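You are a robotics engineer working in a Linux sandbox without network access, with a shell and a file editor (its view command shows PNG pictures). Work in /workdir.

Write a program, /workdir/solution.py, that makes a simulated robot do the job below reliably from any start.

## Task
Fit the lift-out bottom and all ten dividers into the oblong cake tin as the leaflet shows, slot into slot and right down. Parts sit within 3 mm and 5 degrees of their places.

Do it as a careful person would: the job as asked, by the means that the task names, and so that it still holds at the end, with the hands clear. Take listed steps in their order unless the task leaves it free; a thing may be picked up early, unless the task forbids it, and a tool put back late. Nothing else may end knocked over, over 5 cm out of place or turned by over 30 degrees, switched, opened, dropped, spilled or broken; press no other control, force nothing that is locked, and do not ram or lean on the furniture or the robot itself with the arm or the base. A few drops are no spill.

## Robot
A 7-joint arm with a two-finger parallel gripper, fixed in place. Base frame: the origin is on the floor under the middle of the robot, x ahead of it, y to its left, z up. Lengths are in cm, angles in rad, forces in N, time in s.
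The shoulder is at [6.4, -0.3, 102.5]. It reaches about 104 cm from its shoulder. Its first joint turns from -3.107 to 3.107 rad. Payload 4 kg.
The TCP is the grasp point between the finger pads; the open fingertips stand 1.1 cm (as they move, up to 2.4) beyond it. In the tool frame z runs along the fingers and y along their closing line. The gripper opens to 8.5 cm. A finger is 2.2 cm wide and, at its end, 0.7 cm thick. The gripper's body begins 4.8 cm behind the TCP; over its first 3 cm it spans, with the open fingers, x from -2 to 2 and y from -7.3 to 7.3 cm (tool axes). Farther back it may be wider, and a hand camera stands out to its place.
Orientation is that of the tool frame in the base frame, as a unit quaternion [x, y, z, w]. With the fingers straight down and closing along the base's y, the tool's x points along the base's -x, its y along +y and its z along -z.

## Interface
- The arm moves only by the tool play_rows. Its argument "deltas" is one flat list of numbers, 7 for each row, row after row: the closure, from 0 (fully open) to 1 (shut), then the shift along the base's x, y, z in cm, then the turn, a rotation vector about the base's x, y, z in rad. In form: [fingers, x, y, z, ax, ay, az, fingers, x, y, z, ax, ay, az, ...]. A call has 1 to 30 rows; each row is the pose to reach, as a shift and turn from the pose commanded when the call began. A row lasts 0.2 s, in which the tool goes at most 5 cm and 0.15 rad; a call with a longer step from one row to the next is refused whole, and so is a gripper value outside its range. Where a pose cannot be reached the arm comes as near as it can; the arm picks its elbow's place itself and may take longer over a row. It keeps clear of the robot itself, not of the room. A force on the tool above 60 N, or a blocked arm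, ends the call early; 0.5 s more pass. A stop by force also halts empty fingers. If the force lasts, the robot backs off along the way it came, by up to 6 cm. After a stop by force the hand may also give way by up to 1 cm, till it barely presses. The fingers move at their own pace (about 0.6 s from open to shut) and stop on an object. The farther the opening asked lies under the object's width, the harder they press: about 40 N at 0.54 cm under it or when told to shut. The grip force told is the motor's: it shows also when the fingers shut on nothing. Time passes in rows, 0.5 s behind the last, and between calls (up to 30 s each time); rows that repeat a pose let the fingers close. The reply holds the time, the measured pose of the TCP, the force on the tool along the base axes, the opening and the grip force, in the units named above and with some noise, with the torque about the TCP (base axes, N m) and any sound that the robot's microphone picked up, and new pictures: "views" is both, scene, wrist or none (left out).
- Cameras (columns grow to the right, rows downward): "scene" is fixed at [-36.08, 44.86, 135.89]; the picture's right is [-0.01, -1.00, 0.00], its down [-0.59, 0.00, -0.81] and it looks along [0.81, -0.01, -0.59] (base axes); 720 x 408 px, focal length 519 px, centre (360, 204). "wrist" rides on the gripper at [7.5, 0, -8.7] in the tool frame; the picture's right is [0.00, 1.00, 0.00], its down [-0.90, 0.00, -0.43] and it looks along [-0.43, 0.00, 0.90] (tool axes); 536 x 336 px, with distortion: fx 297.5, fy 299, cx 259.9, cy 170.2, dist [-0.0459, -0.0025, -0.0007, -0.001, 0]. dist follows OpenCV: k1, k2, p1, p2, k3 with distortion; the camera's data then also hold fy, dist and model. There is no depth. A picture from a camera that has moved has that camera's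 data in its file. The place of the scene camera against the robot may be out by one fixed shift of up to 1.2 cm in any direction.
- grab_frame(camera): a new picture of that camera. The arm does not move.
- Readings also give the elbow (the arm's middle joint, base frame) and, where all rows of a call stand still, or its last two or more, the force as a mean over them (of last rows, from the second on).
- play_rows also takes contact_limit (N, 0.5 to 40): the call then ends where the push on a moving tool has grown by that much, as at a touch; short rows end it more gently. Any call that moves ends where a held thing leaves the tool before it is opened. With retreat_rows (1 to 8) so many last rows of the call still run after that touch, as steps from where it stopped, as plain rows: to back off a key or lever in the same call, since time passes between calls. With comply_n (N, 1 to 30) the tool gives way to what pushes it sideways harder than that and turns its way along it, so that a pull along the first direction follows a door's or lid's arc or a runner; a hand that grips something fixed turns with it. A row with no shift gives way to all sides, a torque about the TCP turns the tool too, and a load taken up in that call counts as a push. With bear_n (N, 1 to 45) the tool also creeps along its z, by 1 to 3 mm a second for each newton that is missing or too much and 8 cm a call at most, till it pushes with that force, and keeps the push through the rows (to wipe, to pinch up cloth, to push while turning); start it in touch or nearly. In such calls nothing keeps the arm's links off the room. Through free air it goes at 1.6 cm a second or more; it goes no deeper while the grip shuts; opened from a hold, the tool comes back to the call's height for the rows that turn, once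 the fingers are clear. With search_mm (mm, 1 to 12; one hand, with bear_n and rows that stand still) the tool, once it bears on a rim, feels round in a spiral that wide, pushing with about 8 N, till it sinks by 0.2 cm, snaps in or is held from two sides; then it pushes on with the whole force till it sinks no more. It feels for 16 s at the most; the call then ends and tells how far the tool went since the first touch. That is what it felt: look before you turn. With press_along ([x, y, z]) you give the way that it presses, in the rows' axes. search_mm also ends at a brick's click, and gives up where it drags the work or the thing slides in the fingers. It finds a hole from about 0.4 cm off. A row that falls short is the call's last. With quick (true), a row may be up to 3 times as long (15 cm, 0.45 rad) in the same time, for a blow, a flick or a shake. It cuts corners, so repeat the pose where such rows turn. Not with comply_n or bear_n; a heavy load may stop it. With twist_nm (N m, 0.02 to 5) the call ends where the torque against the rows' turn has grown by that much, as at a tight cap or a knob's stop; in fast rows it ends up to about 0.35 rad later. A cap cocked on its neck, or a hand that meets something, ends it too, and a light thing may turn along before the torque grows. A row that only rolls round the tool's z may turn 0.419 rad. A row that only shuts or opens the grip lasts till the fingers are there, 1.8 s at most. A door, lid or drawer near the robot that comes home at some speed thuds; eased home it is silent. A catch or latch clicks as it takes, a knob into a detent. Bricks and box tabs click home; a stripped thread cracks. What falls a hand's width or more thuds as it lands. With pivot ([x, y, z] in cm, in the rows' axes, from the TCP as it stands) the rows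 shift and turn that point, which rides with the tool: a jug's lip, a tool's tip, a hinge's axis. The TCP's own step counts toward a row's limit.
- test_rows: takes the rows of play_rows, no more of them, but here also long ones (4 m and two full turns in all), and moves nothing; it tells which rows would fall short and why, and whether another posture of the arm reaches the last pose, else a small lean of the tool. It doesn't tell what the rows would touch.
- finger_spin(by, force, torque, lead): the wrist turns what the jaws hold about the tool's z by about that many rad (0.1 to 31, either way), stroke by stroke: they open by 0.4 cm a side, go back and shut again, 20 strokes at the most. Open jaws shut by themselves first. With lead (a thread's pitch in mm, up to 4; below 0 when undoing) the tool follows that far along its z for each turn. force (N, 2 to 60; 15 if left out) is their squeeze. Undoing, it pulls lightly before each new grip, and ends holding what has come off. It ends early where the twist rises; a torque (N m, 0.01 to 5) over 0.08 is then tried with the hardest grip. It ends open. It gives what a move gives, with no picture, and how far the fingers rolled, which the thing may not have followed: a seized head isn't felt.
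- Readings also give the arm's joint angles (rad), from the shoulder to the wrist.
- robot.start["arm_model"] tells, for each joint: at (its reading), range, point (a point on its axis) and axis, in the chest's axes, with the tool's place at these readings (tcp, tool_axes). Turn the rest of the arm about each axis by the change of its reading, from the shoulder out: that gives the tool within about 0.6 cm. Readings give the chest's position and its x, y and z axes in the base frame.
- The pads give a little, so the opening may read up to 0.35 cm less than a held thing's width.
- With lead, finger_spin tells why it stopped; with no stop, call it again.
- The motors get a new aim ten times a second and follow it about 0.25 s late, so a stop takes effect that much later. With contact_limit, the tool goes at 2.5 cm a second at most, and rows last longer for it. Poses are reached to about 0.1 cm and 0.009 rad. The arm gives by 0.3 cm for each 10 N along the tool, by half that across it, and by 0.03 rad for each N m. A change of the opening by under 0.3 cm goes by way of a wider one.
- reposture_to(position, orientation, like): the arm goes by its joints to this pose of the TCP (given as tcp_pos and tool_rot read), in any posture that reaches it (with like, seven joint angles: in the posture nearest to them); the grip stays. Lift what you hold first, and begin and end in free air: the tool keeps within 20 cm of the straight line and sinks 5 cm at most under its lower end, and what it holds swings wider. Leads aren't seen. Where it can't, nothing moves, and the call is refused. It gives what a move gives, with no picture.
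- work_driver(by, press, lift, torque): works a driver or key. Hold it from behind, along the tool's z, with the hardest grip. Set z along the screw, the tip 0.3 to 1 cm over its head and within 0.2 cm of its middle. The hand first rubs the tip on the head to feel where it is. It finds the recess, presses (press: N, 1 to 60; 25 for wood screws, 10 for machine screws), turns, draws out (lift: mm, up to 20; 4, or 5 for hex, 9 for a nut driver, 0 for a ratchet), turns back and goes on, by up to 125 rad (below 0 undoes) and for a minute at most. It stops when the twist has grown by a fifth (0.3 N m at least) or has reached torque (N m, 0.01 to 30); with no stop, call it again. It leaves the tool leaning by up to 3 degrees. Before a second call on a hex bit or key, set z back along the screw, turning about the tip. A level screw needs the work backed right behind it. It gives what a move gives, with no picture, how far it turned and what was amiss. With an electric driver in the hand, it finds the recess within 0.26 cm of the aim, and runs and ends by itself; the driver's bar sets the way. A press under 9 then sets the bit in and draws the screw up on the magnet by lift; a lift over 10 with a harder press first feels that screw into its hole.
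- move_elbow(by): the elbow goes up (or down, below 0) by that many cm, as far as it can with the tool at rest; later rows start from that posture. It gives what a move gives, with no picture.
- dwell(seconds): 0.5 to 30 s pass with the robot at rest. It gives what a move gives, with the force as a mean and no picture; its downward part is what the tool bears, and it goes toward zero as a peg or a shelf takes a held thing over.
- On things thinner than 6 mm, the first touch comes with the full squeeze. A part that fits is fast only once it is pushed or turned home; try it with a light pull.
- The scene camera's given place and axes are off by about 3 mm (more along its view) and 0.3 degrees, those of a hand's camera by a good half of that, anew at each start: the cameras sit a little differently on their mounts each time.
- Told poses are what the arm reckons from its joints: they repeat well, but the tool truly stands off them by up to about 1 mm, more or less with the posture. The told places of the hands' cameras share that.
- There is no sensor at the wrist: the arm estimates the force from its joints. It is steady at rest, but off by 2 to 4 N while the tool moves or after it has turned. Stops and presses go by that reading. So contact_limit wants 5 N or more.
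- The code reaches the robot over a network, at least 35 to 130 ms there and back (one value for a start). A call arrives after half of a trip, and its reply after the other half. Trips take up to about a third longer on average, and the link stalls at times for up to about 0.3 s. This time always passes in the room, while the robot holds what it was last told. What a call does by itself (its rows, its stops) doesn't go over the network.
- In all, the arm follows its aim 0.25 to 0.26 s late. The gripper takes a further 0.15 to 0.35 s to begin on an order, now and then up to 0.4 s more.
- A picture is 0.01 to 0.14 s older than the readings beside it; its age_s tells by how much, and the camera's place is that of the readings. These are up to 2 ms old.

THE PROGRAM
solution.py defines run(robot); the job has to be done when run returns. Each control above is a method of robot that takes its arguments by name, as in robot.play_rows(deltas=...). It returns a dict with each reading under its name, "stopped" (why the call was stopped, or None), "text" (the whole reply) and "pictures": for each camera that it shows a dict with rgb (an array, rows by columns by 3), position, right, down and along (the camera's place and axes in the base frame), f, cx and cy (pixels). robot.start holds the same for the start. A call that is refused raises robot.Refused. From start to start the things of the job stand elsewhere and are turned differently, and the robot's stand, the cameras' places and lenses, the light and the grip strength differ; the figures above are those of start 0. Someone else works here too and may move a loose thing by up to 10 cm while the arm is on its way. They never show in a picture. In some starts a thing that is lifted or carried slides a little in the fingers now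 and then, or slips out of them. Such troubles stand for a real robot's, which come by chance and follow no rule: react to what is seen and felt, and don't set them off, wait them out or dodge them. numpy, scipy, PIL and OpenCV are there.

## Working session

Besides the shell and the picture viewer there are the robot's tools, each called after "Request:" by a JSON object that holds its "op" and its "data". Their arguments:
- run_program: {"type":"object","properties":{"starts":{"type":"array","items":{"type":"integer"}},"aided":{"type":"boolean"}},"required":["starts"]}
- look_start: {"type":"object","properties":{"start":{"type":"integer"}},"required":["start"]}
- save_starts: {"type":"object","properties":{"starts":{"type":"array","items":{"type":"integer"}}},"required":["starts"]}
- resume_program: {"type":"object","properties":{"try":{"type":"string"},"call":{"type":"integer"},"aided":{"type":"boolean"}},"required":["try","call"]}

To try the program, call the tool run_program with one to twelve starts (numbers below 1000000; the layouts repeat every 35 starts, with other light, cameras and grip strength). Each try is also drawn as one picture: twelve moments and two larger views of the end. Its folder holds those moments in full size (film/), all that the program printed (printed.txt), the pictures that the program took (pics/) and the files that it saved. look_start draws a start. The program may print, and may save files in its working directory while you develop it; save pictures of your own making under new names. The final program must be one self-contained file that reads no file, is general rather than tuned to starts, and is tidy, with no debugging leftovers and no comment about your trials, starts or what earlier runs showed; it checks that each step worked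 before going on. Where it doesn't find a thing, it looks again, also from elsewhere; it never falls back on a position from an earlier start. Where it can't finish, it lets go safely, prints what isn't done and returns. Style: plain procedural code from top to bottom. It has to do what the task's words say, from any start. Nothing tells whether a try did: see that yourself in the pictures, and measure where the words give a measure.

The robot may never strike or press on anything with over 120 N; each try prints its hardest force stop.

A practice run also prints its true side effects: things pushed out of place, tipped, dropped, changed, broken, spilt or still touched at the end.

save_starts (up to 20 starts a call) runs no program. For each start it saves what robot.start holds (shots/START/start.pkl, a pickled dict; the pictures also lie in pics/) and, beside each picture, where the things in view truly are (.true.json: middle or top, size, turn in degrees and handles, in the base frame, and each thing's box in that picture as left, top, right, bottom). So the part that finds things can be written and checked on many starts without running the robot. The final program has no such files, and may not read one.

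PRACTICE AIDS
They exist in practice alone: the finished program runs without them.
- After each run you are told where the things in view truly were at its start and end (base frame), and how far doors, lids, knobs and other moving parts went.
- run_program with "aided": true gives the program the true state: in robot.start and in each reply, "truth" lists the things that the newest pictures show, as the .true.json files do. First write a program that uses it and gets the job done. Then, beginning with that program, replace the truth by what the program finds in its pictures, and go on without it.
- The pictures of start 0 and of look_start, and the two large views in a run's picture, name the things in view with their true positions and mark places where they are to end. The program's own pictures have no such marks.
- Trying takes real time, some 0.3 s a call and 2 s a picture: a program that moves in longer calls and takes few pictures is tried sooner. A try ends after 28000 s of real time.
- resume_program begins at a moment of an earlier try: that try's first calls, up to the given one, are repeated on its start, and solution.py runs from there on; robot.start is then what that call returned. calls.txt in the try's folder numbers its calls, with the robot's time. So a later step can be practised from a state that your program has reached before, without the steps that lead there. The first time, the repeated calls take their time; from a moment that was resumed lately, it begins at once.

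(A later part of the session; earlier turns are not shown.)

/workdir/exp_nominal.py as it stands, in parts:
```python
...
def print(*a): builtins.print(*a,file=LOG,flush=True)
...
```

```bash
cd /workdir && for d in runs/029_start*; do echo == $d $(grep -c 'CASE dx' $d/log.txt); grep CASE $d/log.txt | awk '!/CASE dx/ || $15>0.3' | cut -c6-; done; python3 - <<'E'
import glob,re,numpy as np
R=[]
for f in glob.glob('/workdir/runs/029_start*/log.txt'):
    for l in open(f):
        if l.startswith('CASE dx'):
            w=l.split(); R.append([float(w[i]) for i in (2,4,6,8,10,14)])
R=np.array(R); bad=R[:,5]>0.3
for dx in np.unique(R[:,0]): m=R[:,0]==dx; print(dx,m.sum(),bad[m].sum(),'x0 %.2f+-%.2f'%(np.nanmean(R[m,3]),np.nanstd(R[m,3])))
print('y err',np.nanmean(R[:,4]+R[:,1]),np.nanstd(R[:,4]+R[:,1]))
E
```

```text
== runs/029_start1 18
== runs/029_start12 9
dx -0.1 dy 0.07 low 1 x0 0.06 y0 0.06 t0 6 left 1.01 x -0.07 y -0.01 z 77.7 tilt 5 [-0.01  0.14  0.19  0.21  1.16]
== runs/029_start15 11
dx 0.15 dy 0.07 low 1 x0 0.20 y0 -0.08 t0 3 left 0.92 x 0.07 y -0.01 z 77.6 tilt 4 [-0.03  0.12 -0.00  0.07  1.07]
== runs/029_start29 12
dx 0.15 dy -0.07 low 1 x0 0.13 y0 0.13 t0 3 left 0.91 x -0.00 y 0.06 z 77.6 tilt 4 [-0.01  0.03 -0.01  0.05  1.06]
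== runs/029_start30 4
dx 0.05 dy -0.07 low 1 x0 0.13 y0 0.27 t0 5 left 0.34 x 0.14 y 0.06 z 76.7 tilt 3 [-0.01 -0.04 -0.06 -0.04  0.49]
== runs/029_start4 11
dx 0.15 dy 0.07 low 1 x0 0.20 y0 -0.08 t0 3 left 0.98 x 0.07 y -0.01 z 77.6 tilt 4 [-0.03  0.10  0.03  0.12  1.13]
-0.2 2 0 x0 -0.15+-0.00
-0.15 2 0 x0 -0.08+-0.07
-0.1 9 1 x0 -0.10+-0.07
-0.05 10 0 x0 -0.04+-0.05
0.0 12 0 x0 0.02+-0.05
0.05 12 1 x0 0.08+-0.04
0.1 10 0 x0 0.13+-0.05
0.15 6 3 x0 0.15+-0.03
0.2 2 0 x0 0.17+-0.04
y err 0.024461538461538458 0.0673916399570056
```

```bash
cd /workdir && wc core.py && cat core.py | sed -n 1,330p
```

```text
  748  4163 32027 core.py
"""Fit the lift-out bottom and the ten dividers into the oblong cake tin.

Lengths are in cm, angles in rad, poses are 4 x 4 matrices with z up. The tin's
pose is the middle of its rim, with x towards the rack of short dividers and y
away from the robot. The bottom's pose lies between the tops of its end walls.
A sheet (a divider or an end wall) has its pose at the middle of its top edge,
with x towards the hand camera. A hold is the tool's pose in a sheet's axes.
"""
import contextlib
import itertools
from types import SimpleNamespace

import cv2
import numpy as np
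from numpy.linalg import inv, norm
from scipy.optimize import least_squares
from scipy.spatial.transform import Rotation

QUARTER = np.pi / 2

# The robot.
SHOULDER = np.array([6.0, 0.0, 102.5])
WRIST_TO_TCP = 30.95
WRIST_REACH = 73.2
FINGERTIP = 2.4                   # beyond the TCP, with the fingers shut
OPEN, NARROW, LOOSE, SHUT = 0.0, 0.8, 0.86, 1.0
TOUCH = 8.0                       # N

# The kit.
TIN_DEPTH = 4.1
WALL_HEIGHT = 5.8
WALL_X = 13.85
WALL_SLOTS = 3.9 * np.arange(1, -2, -1)
LONG_SLOTS = 3.5 * np.arange(-3, 4)
DIVIDER_UNDER_WALL = 1.6
TIN_ON_BOARD = (-3.0, 8.3, 4.4)
CLEARING = (-3.0, -10.0)          # the middle of the board's free part, in front of the tin

# The fitting.
CARRY = 7.5                       # a divider is carried this high over its seat
SEATED = 0.25                     # a part that stands higher is not right down
NUDGES = (0, 0, 0.15, -0.15, 0.3, -0.3)     # a divider's aim after so many misses


class Unfinished(Exception):
    """The job cannot go on."""


class Slipped(Exception):
    """The fingers are empty although they should hold a part."""


# ---------------------------------------------------------------- poses

def shift(x=0.0, y=0.0, z=0.0):
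    pose = np.eye(4)
    pose[:3, 3] = x, y, z
    return pose


def turn(x=0.0, y=0.0, z=0.0):
    pose = np.eye(4)
    pose[:3, :3] = Rotation.from_rotvec([x, y, z]).as_matrix()
    return pose


def place(pose, points):
    return points @ pose[:3, :3].T + pose[:3, 3]


def between(start, goal):
    """The shift and the rotation vector that lead from one pose to another."""
    rotation = Rotation.from_matrix(goal[:3, :3] @ start[:3, :3].T)
    return np.r_[goal[:3, 3] - start[:3, 3], rotation.as_rotvec()]


def advance(pose, step):
    moved = turn(*step[3:]) @ pose
    moved[:3, 3] = pose[:3, 3] + step[:3]
    return moved


def offset(pose, other):
    """Where the other pose lies, in the axes of the first."""
    return between(np.eye(4), inv(pose) @ other)


def raised(pose, height):
    return shift(z=height) @ pose


# ---------------------------------------------------------------- models

def edge_marks(start, end, count):
    """Marks (a point, the way to the dark side) on a level edge that is bright on its left."""
    start, end = np.array(start, float), np.array(end, float)
    dark = np.cross(end - start, [0, 0, 1]) / norm(end - start)
    return [(start + (end - start) * (k + 0.5) / count, dark) for k in range(count)]


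def patch_marks(x0, x1, y0, y1, z, counts):
    """Marks on the four sides (-y, +x, +y, -x) of a bright rectangle."""
    corners = [(x0, y0, z), (x1, y0, z), (x1, y1, z), (x0, y1, z), (x0, y0, z)]
    return [mark for k in range(4) for mark in edge_marks(corners[k], corners[k + 1], counts[k])]


def lands(half_length, slots):
    """The stretches of a top edge between the mouths of its slots."""
    mouths = [slot + side for slot in sorted(slots) for side in (-0.35, 0.35)]
    return np.reshape([-half_length, *mouths, half_length], (-1, 2))


RIM_MARKS = np.array(patch_marks(-14.5, 14.5, -8.35, 8.35, 0, (24, 14, 24, 14)))
WALL_MARKS = np.array([mark for a, b in lands(7.55, WALL_SLOTS)
                       for mark in patch_marks(WALL_X - 0.1, WALL_X + 0.1, a, b, 0, (1, 4, 1, 0))
                       + patch_marks(-WALL_X - 0.1, -WALL_X + 0.1, a, b, 0, (1, 0, 1, 4))])
PLATE_MARKS = np.array(patch_marks(-13, 13, -7.8, 7.8, 0.2 - WALL_HEIGHT, (16, 0, 16, 0)))
BOTTOM_MARKS = np.concatenate([WALL_MARKS, PLATE_MARKS])
PINCH_MARKS = np.array(edge_marks((13, 7.8, 0.2 - WALL_HEIGHT), (4, 7.8, 0.2 - WALL_HEIGHT), 12))
END_RIM_MARKS = RIM_MARKS[RIM_MARKS[:, 1, 0] < -0.5]
END_WALL_MARKS = WALL_MARKS[WALL_MARKS[:, 0, 0] < 0]
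MOUTH_MARKS = np.array(patch_marks(7.35, 7.9, -0.1, 0.1, 0, (3, 0, 3, 0))
                       + patch_marks(7.35, 6.65, -0.05, 0.05, 0, (0, 2, 0, 4)))

# Racks are poses on the board, seats poses on the bottom. A divider is lowered
# through stages of (height over its seat, shift away from its low end, pitch).
LONG = SimpleNamespace(
    name="long divider",
    marks=np.array([mark for a, b in lands(13.75, LONG_SLOTS)
                    for mark in patch_marks(a, b, -0.1, 0.1, 0, (3, 1, 3, 1))]),
    racks=[shift(x, 0, 4) @ turn(z=QUARTER) for x in (-21.4, -25.6, -29.8)],
    seats=[shift(0, y, -DIVIDER_UNDER_WALL) @ turn(z=2 * QUARTER) for y in WALL_SLOTS],
    stages=((CARRY - 1, 0.06, 0.045), (3.9, 0.06, 0.045), (1.35, 0.06, 0.045),
            (1.35, -0.06, 0.023), (1.15, -0.06, 0), (-0.15, 0, 0)))
SHORT = SimpleNamespace(
    name="short divider",
    marks=np.array(patch_marks(-7.72, 7.72, -0.1, 0.1, 0, (12, 1, 12, 1))),
    racks=[shift(23.5, y, 4) for y in 4.5 * np.arange(-3, 4)],
    seats=[shift(x, 0, -DIVIDER_UNDER_WALL) @ turn(z=QUARTER) for x in LONG_SLOTS],
    stages=((CARRY - 1, 0, 0), (-0.15, 0, 0)))


def board_pattern(x, y):
    """How green the board looks from above: table and rack bars below 0, bare metal 0."""
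    def box(mid_x, mid_y, half_x, half_y):
        return (abs(x - mid_x) < half_x) & (abs(y - mid_y) < half_y)

    pattern = np.where(box(0, 0, 32, 18), 1.0, -0.7)
    pattern[box(-3, 8.3, 14.3, 8.2) | box(-3, -10, 14, 7.8)] = 0
    pattern[box(-25.6, 9, 5.5, 1) | box(-25.6, -9, 5.5, 1)] = -0.3
    pattern[box(17.5, 0, 1, 15) | box(29.5, 0, 1, 15)] = -0.3
    used = box(0, 0, 35, 21)
    pattern = (pattern - pattern[used].mean()) * used
    return (pattern / np.sum(pattern ** 2)).astype(np.float32)


# ---------------------------------------------------------------- seeing

def camera_pose(picture):
    camera = shift(*picture["position"])
    camera[:3, :3] = np.transpose([picture["right"], picture["down"], picture["along"]])
    return camera


def sample(picture, image, points):
    """The image's values at points given in the camera's axes; NaN where it does not see them."""
    x, y = points[..., 0] / points[..., 2], points[..., 1] / points[..., 2]
    k1, k2, p1, p2, k3 = picture.get("dist", np.zeros(5))
    r2 = x * x + y * y
    scale = 1 + r2 * (k1 + r2 * (k2 + r2 * k3))
    col = picture["f"] * (x * scale + 2 * p1 * x * y + p2 * (r2 + 2 * x * x)) + picture["cx"] - 0.5
    row = (picture.get("fy", picture["f"]) * (y * scale + 2 * p2 * x * y + p1 * (r2 + 2 * y * y))
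           + picture["cy"] - 0.5)
    col[(points[..., 2] <= 0) | (r2 > 2)] = -9
    return cv2.remap(image, col.astype(np.float32), row.astype(np.float32), cv2.INTER_LINEAR,
                     borderValue=np.nan)


def match_board(picture):
    """The board's rough pose from its colours in one picture, and how well they match."""
    red, green, blue = cv2.split(cv2.GaussianBlur(picture["rgb"].astype(np.float32), (0, 0), 1.5))
    greenness = (green - red) / (red + green + blue + 30)
    greenness = np.clip((greenness - np.median(greenness)) / 0.08, -1, 1)
    x, y = np.meshgrid(*[np.arange(-42, 42.1, 1.5)] * 2)
    patterns = {yaw: board_pattern(x * np.cos(yaw) + y * np.sin(yaw), y * np.cos(yaw) - x * np.sin(yaw))
                for yaw in np.radians(np.arange(-180, 180, 3))}
    x, y = np.meshgrid(*[np.arange(-120, 120.1, 1.5)] * 2)
    best, board = -1.0, None
    for z in np.arange(58.0, 98.0, 3.0):
        points = place(inv(camera_pose(picture)), np.dstack([x, y, np.full_like(x, z)]))
        plan = np.nan_to_num(sample(picture, greenness, points))
        for yaw, pattern in patterns.items():
            faces_robot = y * np.cos(yaw) - x * np.sin(yaw) > 0
            score = cv2.filter2D(plan, -1, pattern, borderType=cv2.BORDER_CONSTANT) * faces_robot
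            at = np.unravel_index(score.argmax(), score.shape)
            if score[at] > best:
                # The pattern is seen at about the height of the things on the board.
                best, board = score[at], shift(x[at], y[at], z - 3) @ turn(z=yaw)
    return board, best


def hand_view(picture, tool):
    """A hand camera picture as its blue channel, in which metal is bright, less the open fingers."""
    blue = cv2.GaussianBlur(picture["rgb"][..., 2].astype(np.float32), (0, 0), 0.6)
    finger = np.array([(100, 245), (100, 212), (135, 212), (280, 320), (280, 340), (120, 340)])
    for side in (-1, 1):
        cv2.fillPoly(blue, [(finger * [side, 1] + [picture["cx"], 0]).astype(np.int32)], np.nan)
    return SimpleNamespace(picture=picture, blue=blue, tool=tool,
                           camera=inv(tool) @ camera_pose(picture))


def into_camera(view, mount):
    """Takes the base frame into the camera's axes; mount is the camera's error on the hand."""
    return inv(view.tool @ mount @ view.camera)


def search(view, mount, pose, marks, spans, step):
    """The pose within spans (x, y, z, yaw) at which most marks lie on an edge, and their share."""
    steps = step * np.array([1, 1, 2, 1 / np.abs(marks[:, 0]).max()])
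    *axes, yaws = [size * np.arange(-int(span / size), int(span / size) + 1)
                   for span, size in zip(spans, steps)]
    slides = np.array(list(itertools.product(*axes)))
    seen = into_camera(view, mount) @ pose
    best, found = -2.0, pose
    for yaw in yaws:
        sides = [place(turn(z=yaw), marks[:, 0] + side * marks[:, 1]) for side in (-step, step)]
        light, dark = [sample(view.picture, view.blue, place(seen, slides[:, None] + points))
                       for points in sides]
        score = np.nan_to_num(np.clip(5 * (light - dark) / (light + dark + 20), -1, 1)).mean(axis=1)
        if score.max() > best:
            best, found = score.max(), pose @ shift(*slides[score.argmax()]) @ turn(z=yaw)
    return found, best


def sight_edges(view, mount, pose, marks, reach):
    """For the marks with an edge within reach: the plane through it and the camera, and its distance."""
    seen = into_camera(view, mount) @ pose
    across = np.arange(-reach - 0.08, reach + 0.09, 0.02)
    level = sample(view.picture, view.blue, place(seen, marks[:, :1] + marks[:, 1:] * across[:, None]))
    visible = np.isfinite(level).all(axis=1)
    marks, level = marks[visible], level[visible]
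    fall = level[:, :-8] - level[:, 8:]
    near_peak = abs(np.arange(fall.shape[1]) - fall.argmax(axis=1)[:, None]) < 6
    weight = np.clip(fall - 0.7 * fall.max(axis=1, keepdims=True), 0, None) * near_peak + 1e-9
    distance = weight @ across[4:-4] / weight.sum(axis=1)
    planes = np.cross(place(seen, marks[:, 0] + marks[:, 1] * distance[:, None]),
                      np.cross(marks[:, 1], [0, 0, 1]) @ seen[:3, :3].T)
    planes /= norm(planes, axis=1, keepdims=True)
    clear = fall.max(axis=1) > 0.1 * (level.mean(axis=1) + 10)
    return SimpleNamespace(points=marks[clear, 0], planes=planes[clear], distance=distance[clear],
                           visible=visible.sum())


def refine(views, mount, pose, marks, reach, play, mount_play=(0,) * 6):
    """Fit a pose, and the mount if given play, to the edges; also the share of marks that agree."""
    play = np.r_[play, mount_play]
    free = play > 0

    def unpack(values):
        change = np.zeros(12)
        change[free] = values * play[free]
        return (pose @ advance(np.eye(4), change[:6]), mount @ advance(np.eye(4), change[6:]))

    def misses(values, sights):
        part, camera = unpack(values)
        gaps = [np.sum(place(into_camera(view, camera) @ part, sight.points) * sight.planes, axis=1)
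                for view, sight in zip(views, sights)]
        return np.concatenate([0.3 * values, np.concatenate(gaps) / 0.04])

    values = np.zeros(free.sum())
    for near in np.linspace(reach, 0.2, 4):
        part, camera = unpack(values)
        sights = [sight_edges(view, camera, part, marks, near) for view in views]
        values = least_squares(misses, values, args=(sights,), loss="cauchy").x
    agree = sum(np.sum(abs(sight.distance) < 0.1) for sight in sights)
    visible = max(sum(sight.visible for sight in sights), len(marks) / 2)
    return *unpack(values), agree / visible


LEVEL = (1, 1, 0, 0, 0, 0.05)
ANY_HEIGHT = (1, 1, 1, 0, 0, 0.05)
UNTURNED = (1, 1, 0, 0, 0, 0)


def locate(job, view, guess, marks, spans, step, play):
    """A thing's pose near the guess, or None if the view does not show it there."""
    pose, score = search(view, job.mount, guess, marks, spans, step)
    pose, _, agree = refine([view], job.mount, pose, marks, 0.15 + step, play)
    return pose if score > 0.45 and agree > 0.6 else None


# ---------------------------------------------------------------- moving

def note_reading(job, reading):
    job.reading = reading
    job.tool = shift(*reading["tcp_pos"])
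    job.tool[:3, :3] = Rotation.from_quat(reading["tool_rot"]).as_matrix()


def move(job, goal, fingers, stride=4.0, rests=1, **options):
    """One straight move. The arm's aim is tracked from the readings."""
    step = between(job.aim, goal)
    count = int(max(norm(step[:3]) / stride, norm(step[3:]) / 0.14)) + 1
    count = min(count, 30 - rests)
    rows = np.outer(np.minimum(np.arange(1, count + rests + 1) / count, 1), step)
    rows = np.c_[np.full(len(rows), fingers), rows]
    note_reading(job, job.robot.play_rows(deltas=rows.ravel().tolist(), **options))
    if job.reading["stopped"]:
        job.aim = job.tool
    elif "contact_limit" in options:
        job.aim = goal
    else:
        job.aim = advance(goal, 0.6 * between(goal, job.tool))
    if job.hold is not None and fingers == SHUT and job.reading["opening"] < 0.08:
        job.hold = None
        raise Slipped


def travel(job, goal, fingers, **options):
    """A move through free air, checked for having arrived."""
    for _ in range(2):
        move(job, goal, fingers, **options)
        if norm(between(job.tool, goal)[:3]) < 1.0:
            return
    raise Unfinished(f"the arm did not get where it should ({job.reading['stopped']})")


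def trim(job, goal, fingers):
    """Take out what friction in the joints leaves of an error."""
    for _ in range(3):
```

```bash
cd /workdir && ls dev && cat dev/mk.sh dev/sh.sh
```

```text
coarse.py
coarse2.py
collect.py
core_v1.py
core_v2.py
core_v3.py
e1.py
e2.py
e3.py
ed.py
edit3.py
edit4.py
edit5.py
edit6.py
ev1.py
ev2.py
exp_head.py
harness.py
m.png
mk.sh
mouth.py
pinch_ev.py
sh.sh
sight_ev.py
stands.py
stat.py
vis.py
zoom1.py
zoom2.py
#!/bin/bash
# mk.sh [longs]  -> solution.py with harness; "longs" stops after the long dividers
cd /workdir; cat core.py dev/harness.py > solution.py
[ "$1" = longs ] && sed -i 's/for kind in (LONG, SHORT):/for kind in (LONG,):/' solution.py
python3 -m py_compile solution.py
#!/bin/bash
# sh.sh RUN [pattern]  short log
for d in /workdir/runs/$1_start*; do echo "== $(basename $d) $(head -1 $d/log.txt) $(cat $d/printed.txt | tail -2)"; grep -E "${2:-HELD|lowered|LEVEL|SLIP|AFTER|END|None|sight}" $d/log.txt | sed 's/array//g; s/np.float64//g' | cut -c1-170; done
```

```bash
cd /workdir && sed -n 330,748p core.py
```

```text
    for _ in range(3):
        error = offset(goal, job.tool)
        if norm(error[:2]) < 0.06 and abs(error[5]) < 0.0045:
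            return
        move(job, goal, fingers)


def feel(job, goal, fingers, stride=0.4):
    """Go slowly, until something is touched; returns how far above the goal the tool ended."""
    move(job, goal, fingers, stride=stride, contact_limit=TOUCH)
    return job.tool[2, 3] - goal[2, 3]


def stretch(tool):
    return norm(tool[:3, 3] - WRIST_TO_TCP * tool[:3, 2] - SHOULDER)


def lean_into_reach(pivot, hold, axis, spare=0.0):
    """The tool's pose pivot @ hold, leaned about the axis through the pivot as little as needed."""
    for angle in np.arange(0, 0.6, 0.002):
        tool = min((advance(pivot, np.r_[0, 0, 0, axis * side]) @ hold for side in (angle, -angle)),
                   key=stretch)
        if stretch(tool) < WRIST_REACH - spare:
            return tool
    raise Unfinished("a part is out of reach")


def point_at(spot, standoff, spare):
    """The tool pointing down at a spot, with the camera on the side of the spot's x axis."""
    axis = np.cross(spot[:3, 3] - SHOULDER, [0, 0, 1])
    return lean_into_reach(spot, shift(z=standoff) @ turn(x=np.pi), axis / norm(axis), spare)


def look_at(job, spot, standoff):
    travel(job, point_at(spot, standoff, 1.5), OPEN, rests=3, views="wrist")
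    return hand_view(job.reading["pictures"]["wrist"], job.tool)


def press_on(job, spot, above, below):
    """Press the shut fingertips down at a spot; returns how far above it they met something."""
    start = point_at(raised(spot, above), FINGERTIP, 0.4)
    travel(job, start, SHUT, rests=3)
    height = feel(job, raised(start, -above - below), SHUT, stride=0.35) - below
    lowest_corner = 1.1 * abs(start[2, 0]) + 0.35 * abs(start[2, 1])
    travel(job, raised(start, 2), SHUT, stride=2.0)
    return height - lowest_corner


def pinch(along, depth, tilt):
    """The tool's pose on a sheet, with the fingertips' middle at a depth under its top edge."""
    return shift(along, 0, -depth) @ turn(x=np.pi) @ turn(y=tilt) @ shift(z=-FINGERTIP)


def on_sheet(sheet, hold, pivot_depth=3.3):
    """The tool's pose that holds a sheet there, rolled with it a little if the reach is short."""
    return lean_into_reach(sheet @ shift(z=-pivot_depth), shift(z=pivot_depth) @ hold, sheet[:3, 0])


def take(job, sheet, hold):
    """Pinch a standing sheet and note the hold as it came out; False if nothing was caught."""
    goal = on_sheet(sheet, hold)
    above = on_sheet(raised(sheet, 6), hold)
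    travel(job, above, NARROW)
    if feel(job, goal, NARROW, stride=0.5) < 0.3:
        trim(job, goal, NARROW)
        error = offset(goal, job.tool)
        move(job, goal, SHUT, rests=5)
        if 0.08 < job.reading["opening"] < 0.4:
            job.hold = hold @ shift(error[0], 0, error[2]) @ turn(y=error[4])
            return True
        move(job, goal, NARROW, rests=4)
    travel(job, above, NARROW, stride=1.0)
    return False


def let_go(job):
    """Loosen the fingers and draw them up off the sheet."""
    depth = FINGERTIP - job.hold[2, 3]
    move(job, job.aim, LOOSE, rests=4)
    job.hold = None
    travel(job, raised(job.aim, depth + 1.5), LOOSE, stride=1.5)


def put_back(job, sheet):
    """Stand the held part where it was taken from."""
    above = on_sheet(raised(sheet, 9), job.hold)
    travel(job, above, SHUT, stride=1.2)
    trim(job, above, SHUT)
    feel(job, on_sheet(sheet, job.hold), SHUT)
    let_go(job)


# ---------------------------------------------------------------- the tin

def approach(job, goal):
    """Go to a pose by the joints, into a posture that leaves the wrist room to turn both ways."""
    bearing = np.arctan2(*(goal[:3, 3] - SHOULDER)[[1, 0]])
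    wrist = (np.arctan2(goal[1, 0], goal[0, 0]) - bearing + np.pi) % (2 * np.pi) - np.pi
    try:
        note_reading(job, job.robot.reposture_to(
            position=goal[:3, 3].tolist(),
            orientation=Rotation.from_matrix(goal[:3, :3]).as_quat().tolist(),
            like=[bearing, 0.5, 0.0, 1.0, 0.0, 1.5, wrist]))
        job.aim = job.tool
    except job.robot.Refused:
        travel(job, goal, OPEN)


def find_tin(job):
    """Find the board in the scene picture, then the tin in the hand camera's."""
    picture = job.robot.start["pictures"]["scene"]
    for swing, standoff in ((0.5, 32), (-1.0, 38), (0.5, 27), (0.0, 35)):
        board, score = match_board(picture)
        if score > 0.22:
            tin = board @ shift(*TIN_ON_BOARD)
            spot = tin @ shift(y=6) @ turn(z=QUARTER)
            approach(job, point_at(spot, standoff, 1.5))
            tin, _ = search(look_at(job, spot, standoff), job.mount, tin, RIM_MARKS, (6, 6, 5, 0.09), 0.4)
            view = look_at(job, tin @ shift(y=2) @ turn(z=QUARTER), 22)
            tin = locate(job, view, tin, RIM_MARKS, (1.5, 1.5, 2, 0.04), 0.25, ANY_HEIGHT)
            if tin is not None:
                return tin
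        travel(job, shift(*SHOULDER) @ turn(z=swing) @ shift(*-SHOULDER) @ job.aim, OPEN)
        picture = job.robot.grab_frame(camera="scene")["pictures"]["scene"]
    raise Unfinished("the tin was not found")


def survey_tin(job):
    """Feel the tin's floor and view its rim from three sides: its pose and the camera's error."""
    for _ in range(3):
        tin = find_tin(job)
        error = press_on(job, tin @ shift(z=-TIN_DEPTH) @ turn(z=QUARTER), 7.0, 2.0)
        if abs(error) > 1.5:
            continue
        tin = raised(tin, error)
        views = [look_at(job, tin @ turn(z=side * QUARTER), 19) for side in (0, 1, 2)]
        mount = np.eye(4)
        for _ in range(2):
            tin, mount, agree = refine(views, mount, tin, RIM_MARKS, 0.4, LEVEL,
                                       (0.1, 0.1, 0.2, 0.001, 0.001, 0))
        if agree > 0.6:
            job.tin, job.mount = tin, mount
            job.board = tin @ inv(shift(*TIN_ON_BOARD))
            return
    raise Unfinished("the tin could not be measured")


def bottom_in_tin(job):
    """Measure the bottom anew; True if it lies flat on the tin's floor."""
    for standoff in (15, 19):
        view = look_at(job, job.tin @ shift(y=0.8) @ turn(z=QUARTER), standoff)
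        seat = raised(job.tin, WALL_HEIGHT - TIN_DEPTH)
        bottom = locate(job, view, seat, WALL_MARKS, (0.5, 0.5, 0, 0.02), 0.1, LEVEL)
        if bottom is not None:
            free = refine([view], job.mount, bottom, WALL_MARKS, 0.4, (1, 1, 1, 0.02, 0.02, 0.05))[0]
            if abs(offset(seat, free)[2]) < 0.5:
                job.bottom = bottom
                return True
    return False


# ---------------------------------------------------------------- the bottom

def find_bottom(job, clearing):
    """The bottom's pose on the board, from far and then from close by; None if it is not seen."""
    for ahead, standoff in ((8, 30), (0, 30), (4, 36)):
        view = look_at(job, clearing @ shift(y=ahead) @ turn(z=QUARTER), standoff)
        bottom, _ = search(view, job.mount, clearing, BOTTOM_MARKS, (12, 11, 0, 0.6), 0.4)
        view = look_at(job, bottom @ turn(z=QUARTER), 14)
        bottom = locate(job, view, bottom, BOTTOM_MARKS, (1, 1, 0, 0.05), 0.12, LEVEL)
        if bottom is not None:
            return bottom
    return None


def end_wall(bottom):
    return bottom @ shift(WALL_X) @ turn(z=QUARTER)


def draw_clear(job, bottom, clearing):
    """Draw the bottom by the top of its wall away from the rack and the tin."""
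    if take(job, end_wall(bottom), pinch(0, 1.4, 0)):
        feel(job, end_wall(clearing) @ job.hold, SHUT)
        let_go(job)


def lies_as_seen(job, bottom):
    """True if the pinched bottom has not been moved along its wall since it was measured."""
    view = hand_view(job.robot.grab_frame(camera="wrist")["pictures"]["wrist"], job.tool)
    return search(view, job.mount, bottom, PINCH_MARKS, (0, 0.3, 0, 0), 0.1)[1] > 0.5


def entry_pose(job, height, back, far, near, roll, pitch):
    """The tool's pose with the bottom over the tin.

    The foot of the held wall is at height over the rim and drawn back along the tin;
    the bottom's far and near end lie aside by so much.
    """
    foot = job.tin @ shift(WALL_X + back, near, height)
    slant = turn(z=(near - far) / (2 * WALL_X)) @ turn(y=-pitch) @ turn(x=roll)
    return foot @ slant @ shift(z=WALL_HEIGHT) @ turn(z=QUARTER) @ job.hold


def lower_bottom(job):
    """Put the bottom in corner by corner, each against the tin before the next; True if it went."""
    start = entry_pose(job, 5.0, 0.6, 0.5, 0.3, 0.085, 0.07)
    travel(job, start, SHUT, stride=1.2)
    trim(job, start, SHUT)
    for stage in ((2.2, 0.6, 0.5, 0.3, 0.085, 0.07),        # a far corner dips in
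                  (2.1, 0.6, -0.3, 0.3, 0.085, 0.07),       # and goes to the side wall,
                  (1.2, 0.6, -0.3, 0.3, 0.06, 0.07),        # the far end follows
                  (1.1, -0.3, -0.2, 0.3, 0.06, 0.06),       # and goes to the end wall,
                  (0.0, -0.3, -0.2, 0.3, 0.06, 0.03),       # a near corner dips in
                  (0.0, -0.3, -0.2, -0.3, 0.06, 0.03),      # and goes to the side wall,
                  (-0.7, -0.2, -0.15, -0.2, 0.0, 0.03),     # the last corner follows.
                  (-1.3, 0.0, 0.0, 0.0, 0.0, 0.03)):
        if feel(job, entry_pose(job, *stage), SHUT, stride=0.3) > 0.7:
            travel(job, entry_pose(job, 8.0, 0.3, 0, 0, 0, 0), SHUT, stride=0.7)
            return False
    return True


def carry_bottom(job, bottom):
    """Take the bottom by its end wall and set it into the tin, or back if it does not go in."""
    wall = end_wall(bottom)
    if not take(job, wall, pinch(0, 4.2, 0.06)):
        return
    if lies_as_seen(job, bottom):
        travel(job, raised(wall, 9) @ job.hold, SHUT, stride=1.0)
        if not lower_bottom(job):
            put_back(job, wall)
            return
    let_go(job)


def fit_bottom(job):
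    clearing = job.board @ shift(*CLEARING, WALL_HEIGHT)
    for _ in range(7):
        bottom = find_bottom(job, clearing)
        if bottom is None:
            raise Unfinished("the bottom was not found")
        x, y, *_, yaw = offset(clearing, bottom)
        try:
            if x + 8 * abs(yaw) > 2.5 or y + 14 * abs(yaw) > 1.0:
                draw_clear(job, bottom, clearing)
                continue
            carry_bottom(job, bottom)
        except Slipped:
            travel(job, raised(job.aim, 5), LOOSE)
        if bottom_in_tin(job):
            return
    raise Unfinished("the bottom did not go into the tin")


# ---------------------------------------------------------------- the dividers

def find_divider(job, kind, number):
    """The pose of a divider that stands in the rack, looked for from the numbered place on."""
    for rack in kind.racks[number:] + kind.racks[:number]:
        guess = job.board @ rack
        for aside in (2.0, -2.0):
            view = look_at(job, guess @ shift(y=aside), 14)
            rough, _ = search(view, job.mount, guess, kind.marks, (0, 1.2, 0, 0.03), 0.1)
            sheet = locate(job, view, rough, kind.marks, (3.0, 0.2, 0, 0.01), 0.1, LEVEL)
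            if sheet is not None:
                return sheet
    raise Unfinished(f"no {kind.name} was found in the rack")


def choose_hold(kind, sheet, seat):
    """A long divider is held at its middle, a short one beside it, where the fingers fit a cell."""
    if kind is LONG:
        return pinch(0, 2.0, 0)
    for tilt in np.arange(0.1, 0.53, 0.01):
        depth = 2.0 - 1.35 * tilt
        hold = pinch(1.95 + (depth + 1.1 * np.sin(tilt)) * np.tan(tilt) / 2, depth, tilt)
        if max(stretch(raised(sheet, 2) @ hold), stretch(raised(seat, 7) @ hold)) < WRIST_REACH:
            break
    return hold


def sight_long(job, slots):
    """Look past a held long divider at the end wall; the hold, tin and bottom as seen together."""
    travel(job, on_sheet(job.bottom @ slots @ shift(8.3, 0, CARRY), job.hold, 1.0), SHUT, rests=3,
           views="wrist")
    view = hand_view(job.reading["pictures"]["wrist"], job.tool)
    sheet = locate(job, view, job.tool @ inv(job.hold), MOUTH_MARKS, (0.6, 0.25, 0, 0), 0.05, UNTURNED)
    tin = locate(job, view, job.tin, END_RIM_MARKS, (0.35, 0, 0, 0), 0.06, UNTURNED)
    if sheet is not None and tin is not None:
        middle = job.bottom @ shift(offset(job.bottom, tin)[0])
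        bottom = locate(job, view, middle, END_WALL_MARKS, (0.3, 0.4, 0, 0), 0.06, UNTURNED)
        if bottom is not None:
            return inv(sheet) @ job.tool, tin, bottom
    return job.hold, job.tin, job.bottom


def lower_divider(job, kind, seat, low):
    """Lower a held divider, the end at low (1 or -1) first; returns the height left."""
    corner = shift(low * WALL_X, 0, -2)

    def tool(height, back, pitch):
        slanted = corner @ turn(y=low * pitch) @ inv(corner)
        return on_sheet(seat @ shift(-low * back, 0, height) @ slanted, job.hold, 1.0)

    start = tool(*kind.stages[0])
    travel(job, start, SHUT)
    trim(job, start, SHUT)
    for stage in kind.stages[1:]:
        left = feel(job, tool(*stage), SHUT, stride=0.3)
        if left > 0.95:
            break
    return stage[0] + left


def level_divider(job, seat):
    """Lift a held divider out and stand it on the bare board, which levels it in the fingers."""
    spot = job.board @ shift(*CLEARING, 4) @ turn(z=offset(job.board, seat)[5])
    travel(job, on_sheet(raised(seat, CARRY + 1), job.hold, 1.0), SHUT, stride=1.0)
    travel(job, raised(spot, CARRY + 1.5) @ job.hold, SHUT)
    travel(job, raised(spot, 3.5) @ job.hold, SHUT, stride=2.0)
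    move(job, raised(spot, -1.5) @ job.hold, SHUT, stride=0.3, contact_limit=12)
    job.hold = raised(job.hold, job.tool[2, 3] - (spot @ job.hold)[2, 3])
    travel(job, raised(spot, CARRY + 1.5) @ job.hold, SHUT, stride=1.5)


def insert_divider(job, kind, slots):
    """Work a held divider down into its slots; False if it does not go in.

    The height at which it is stopped tells whether it missed lengthwise or sideways.
    """
    misses = [0, 0]
    while max(misses) < len(NUDGES):
        tin, bottom = job.tin, job.bottom
        if kind is LONG:
            job.hold, tin, bottom = sight_long(job, slots)
        room = offset(bottom @ slots, tin)[0]
        seat = bottom @ slots @ shift(room / 2 if kind is SHORT else 0)
        seat = seat @ shift(NUDGES[misses[0]], NUDGES[misses[1]])
        left = lower_divider(job, kind, seat, np.sign(room))
        if left < 0.8:
            return True
        sideways = (left > 2.8) == (kind is LONG)
        misses[int(sideways)] += 1
        level_divider(job, seat)
    return False


def carry_divider(job, kind, sheet, home, slots):
    """Take a divider to its slots, or home if it does not go in; True if it was left at them."""
    if not take(job, sheet, choose_hold(kind, sheet, job.bottom @ slots)):
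        return False
    try:
        travel(job, on_sheet(raised(sheet, 2), job.hold), SHUT, stride=1.0)
        travel(job, on_sheet(raised(sheet, 8), job.hold), SHUT, stride=1.5)
        if not insert_divider(job, kind, slots):
            put_back(job, home)
            return False
        let_go(job)
        return True
    except Slipped:
        move(job, raised(job.aim, 3), LOOSE)
        return norm(offset(job.bottom @ slots, job.tool)[:2]) < 5


def height_in_seat(job, seat):
    """Press a divider home with the fingertips; returns how far above its seat its top edge is."""
    spot = job.bottom @ turn(z=QUARTER)
    spot[:3, 3] = (seat @ shift(1.75, 0.22))[:3, 3]
    return press_on(job, spot, 4.5, 1.0)


def fit_divider(job, kind, number):
    """Bring a divider from the rack into the numbered seat, and make sure that it is right down."""
    slots = kind.seats[number]
    sheet = None
    for _ in range(7):
        if sheet is None:
            sheet = home = find_divider(job, kind, number)
        arrived = carry_divider(job, kind, sheet, home, slots)
        sheet = None
        if arrived:
            height = height_in_seat(job, job.bottom @ slots)
            if not bottom_in_tin(job):
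                raise Unfinished("the bottom is no longer seen in the tin")
            if height > SEATED:
                sheet = raised(job.bottom @ slots, height)
            elif height > -0.45:
                return
    raise Unfinished(f"a {kind.name} did not go down into its slots")


# ---------------------------------------------------------------- the job

def give_up(job, reason, parts):
    """Say what is not done, and lower a held part until it stands on something."""
    left = ", ".join(f"{parts.count(name)} x {name}" for name in dict.fromkeys(parts))
    print(f"Not finished: {reason}. Still to be fitted: {left}.")
    if job.hold is not None:
        with contextlib.suppress(Unfinished, Slipped, job.robot.Refused):
            feel(job, raised(job.aim, -14), SHUT, stride=0.5)
            let_go(job)


def run(robot):
    job = SimpleNamespace(robot=robot, mount=np.eye(4), hold=None)
    note_reading(job, robot.start)
    job.aim = job.tool
    parts = ["bottom"] + [kind.name for kind in (LONG, SHORT) for _ in kind.seats]
    try:
        survey_tin(job)
        fit_bottom(job)
        parts.remove("bottom")
        for kind in (LONG, SHORT):
            for number in range(len(kind.seats)):
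                fit_divider(job, kind, number)
                parts.remove(kind.name)
        print("The bottom and all ten dividers are in the tin.")
    except (Unfinished, robot.Refused) as reason:
        give_up(job, reason, parts)
```

```bash
cd /workdir && cat dev/harness.py; cat dev/ed.py; awk 'length>100{print FILENAME": "FNR": "length}' core.py
```

```text
# ======== dev harness ========
import time as _time, pickle as _pickle, builtins as _b
np.set_printoptions(suppress=True,precision=2,linewidth=220,floatmode='fixed')
_LOG=open('log.txt','w'); _J={}
_B=turn(z=-np.pi/4)[:3,:3]
def _log(*a): _b.print(*a,file=_LOG,flush=True)
def _bf(p): return (np.array(p)-_J['o'])@_B
def _truth(cam='scene'):
    if not _J['aided']: return []
    return _J['robot'].grab_frame(camera=cam).get('truth',[])
def _near(key,want,things):
    c=[(_bf(t['centre'])-want,t) for t in things if key in t['name'] and 'board' not in t['name']]
    if not c: return None
    d,t=min(c,key=lambda x:norm(x[0])); return d,round((t['yaw']+45+45)%90-45,1),t['tilt']
class _Rob:
    def __init__(s,r): s.r=r; s.n=0; s.start=r.start; s.Refused=r.Refused
    def __getattr__(s,k):
        f=getattr(s.r,k)
        def g(**kw):
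            s.n+=1; return f(**kw)
        return g
def _wrap(name,after=None,before=None):
    f=globals()[name]
    def g(*a,**k):
        if before: before(*a,**k)
        r=f(*a,**k)
        if after: after(r,*a,**k)
        return r
    globals()[name]=g
_move=move
def move(job,goal,fingers,**k):
    _J['job']=job
    try: _move(job,goal,fingers,**k)
    except Slipped:
        _log('SLIP call',job.robot.n,'t',job.reading['t'],'since grip %.1f'%(job.reading['t']-_J.get('tg',0)),'tcp',_bf(job.tool[:3,3]),job.reading['stopped'])
        if _J['aided']:
            job.robot.dwell(seconds=1.5)
            _log('   AFTER',[(t['name'][:2],_bf(t['centre']),t['yaw'],t['tilt']) for t in _truth() if ('divider' in t['name'] or 'bottom' in t['name']) and 'board' not in t['name'] and (t['tilt']>0 or t['centre'][2] not in(76.2,76.7,77.4))])
        raise
    e=between(goal,job.tool); r=job.reading
    _log('    .',job.robot.n,r['t'],_bf(job.tool[:3,3]),'e',e[:3]@_B,np.round(e[3:]@_B*1000).astype(int),'F',np.round(np.array(r['wrist_force'])@_B).astype(int),'op',r['opening'],(r['stopped'] or '')[:50])
_search=search
def search(*a):
    r=_search(*a); _J['score']=r[1]; return r
_refine=refine
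def refine(*a):
    r=_refine(*a); _J['agree']=r[2]; return r
def _pp(p): return None if p is None else np.r_[_bf(p[:3,3]),(np.degrees(np.arctan2(p[1,0],p[0,0]))+90)%90-45]
_wrap('locate',lambda r,job,view,guess,marks,*a:_log('  locate',len(marks),_pp(r),'score %.2f agree %.2f'%(_J['score'],_J['agree'])))
_wrap('match_board',lambda r,p:_log('  board',_pp(r[0]),'%.2f'%r[1]))
_wrap('survey_tin',lambda r,job:_log('TIN',_pp(job.tin),'agree %.2f'%_J['agree'],'mount',between(np.eye(4),job.mount)*[1,1,1,100,100,100]))
_wrap('press_on',lambda r,job,*a:_log('  press %.2f'%r,'call',job.robot.n))
def _tk(r,job,sheet,hold):
    _J['tg']=job.reading['t']; _log('  take',_pp(sheet),offset(hold,job.hold)[[0,2,4]] if r else None,'call',job.robot.n,'ff',job.reading['finger_force'])
_wrap('take',_tk)
_wrap('lower_divider',lambda r,job,*a:_log('  lowered %.2f'%r,'call',job.robot.n),lambda job,kind,seat,low:_J.update(seat=seat,hold=job.hold,first=True,kind=kind))
_wrap('level_divider',lambda r,job,seat:_log('  LEVELLED dz %.2f'%(job.hold[2,3]-_J['hold'][2,3]),'call',job.robot.n))
def _sl(r,job,slots):
    _J['bot']=r[2]; _log('  sight tin',offset(job.tin,r[1])[:2],'bottom',offset(job.bottom,r[2])[:2],'hold',-(r[0]@inv(job.hold))[:2,3],'b',offset(r[1],r[2])[0].round(2))
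_wrap('sight_long',_sl)
_wrap('lower_bottom',lambda r,job,*a:_log('  bottom lowered',r,'call',job.robot.n))
_wrap('lies_as_seen',lambda r,job,*a:_log('  as seen',r,'%.2f'%_J['score']))
_wrap('draw_clear',lambda r,job,*a:_log('  DRAWN call',job.robot.n))
_wrap('put_back',lambda r,job,*a:_log('  PUTBACK call',job.robot.n))
def _tr(r,job,goal,fingers):
    if job.hold is not None and _J.pop('first',None) and _J['aided'] and (PROBE==2 or PROBE and _J['kind'] is LONG):
        th=_truth(); b=[t for t in th if 'bottom' in t['name']]; c=[t for t in th if 'cake tin' in t['name']]
        if b and c:
            mid=job.tool@inv(_J['hold'])@shift(z=-2)
            want=_bf(b[0]['centre'])+(inv(_J['bot'] if _J['kind'] is LONG else job.bottom)@mid)[:3,3]+[0,0,2.9]
            _log('  HELD',_near('divider',want,th),'b true',(_bf(b[0]['centre'])-_bf(c[0]['centre']))[:2],b[0]['yaw'])
_wrap('trim',_tr)
PROBE=0
_run=run
def run(robot):
    rob=_Rob(robot); _J['robot']=rob; _J['aided']='truth' in robot.start; _J['o']=np.zeros(3)
    if _J['aided']:
        s=[t for t in robot.start['truth'] if t['name']=='short divider']
        l=[t for t in robot.start['truth'] if t['name']=='long divider']
        if s and l:
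            U0=round(((np.array(s[0]['centre'])@_B)[0]-25.5)/5)*5+2; V0=round(((np.array(l[0]['centre'])@_B)[1]-61.5)/5)*5+61.5
            _J['o']=_B@[U0,V0,0]; _log('STAND',U0,V0)
    t0=_time.process_time()
    _run(rob)
    th=_truth()+_truth('wrist')
    _log('END cpu %.0f'%(_time.process_time()-t0),sorted({(t['name'][:2],t['centre'][2],t['tilt']) for t in th if ('divider' in t['name'] or 'bottom' in t['name']) and 'board' not in t['name']}))
class Ed:
    def __init__(s,f='/workdir/core.py'): s.f=f; s.s=open(f).read()
    def rep(s,a,b,cnt=1):
        assert s.s.count(a)==cnt,(a,s.s.count(a)); s.s=s.s.replace(a,b)
    def cut(s,a,b,new):
        i=s.s.index(a); j=s.s.index(b,i) if b else len(s.s); s.s=s.s[:i]+new+s.s[j:]
    def save(s): open(s.f,'w').write(s.s)
core.py: 185: 104
core.py: 203: 101
core.py: 236: 105
core.py: 239: 103
core.py: 447: 106
core.py: 484: 101
core.py: 616: 103
```

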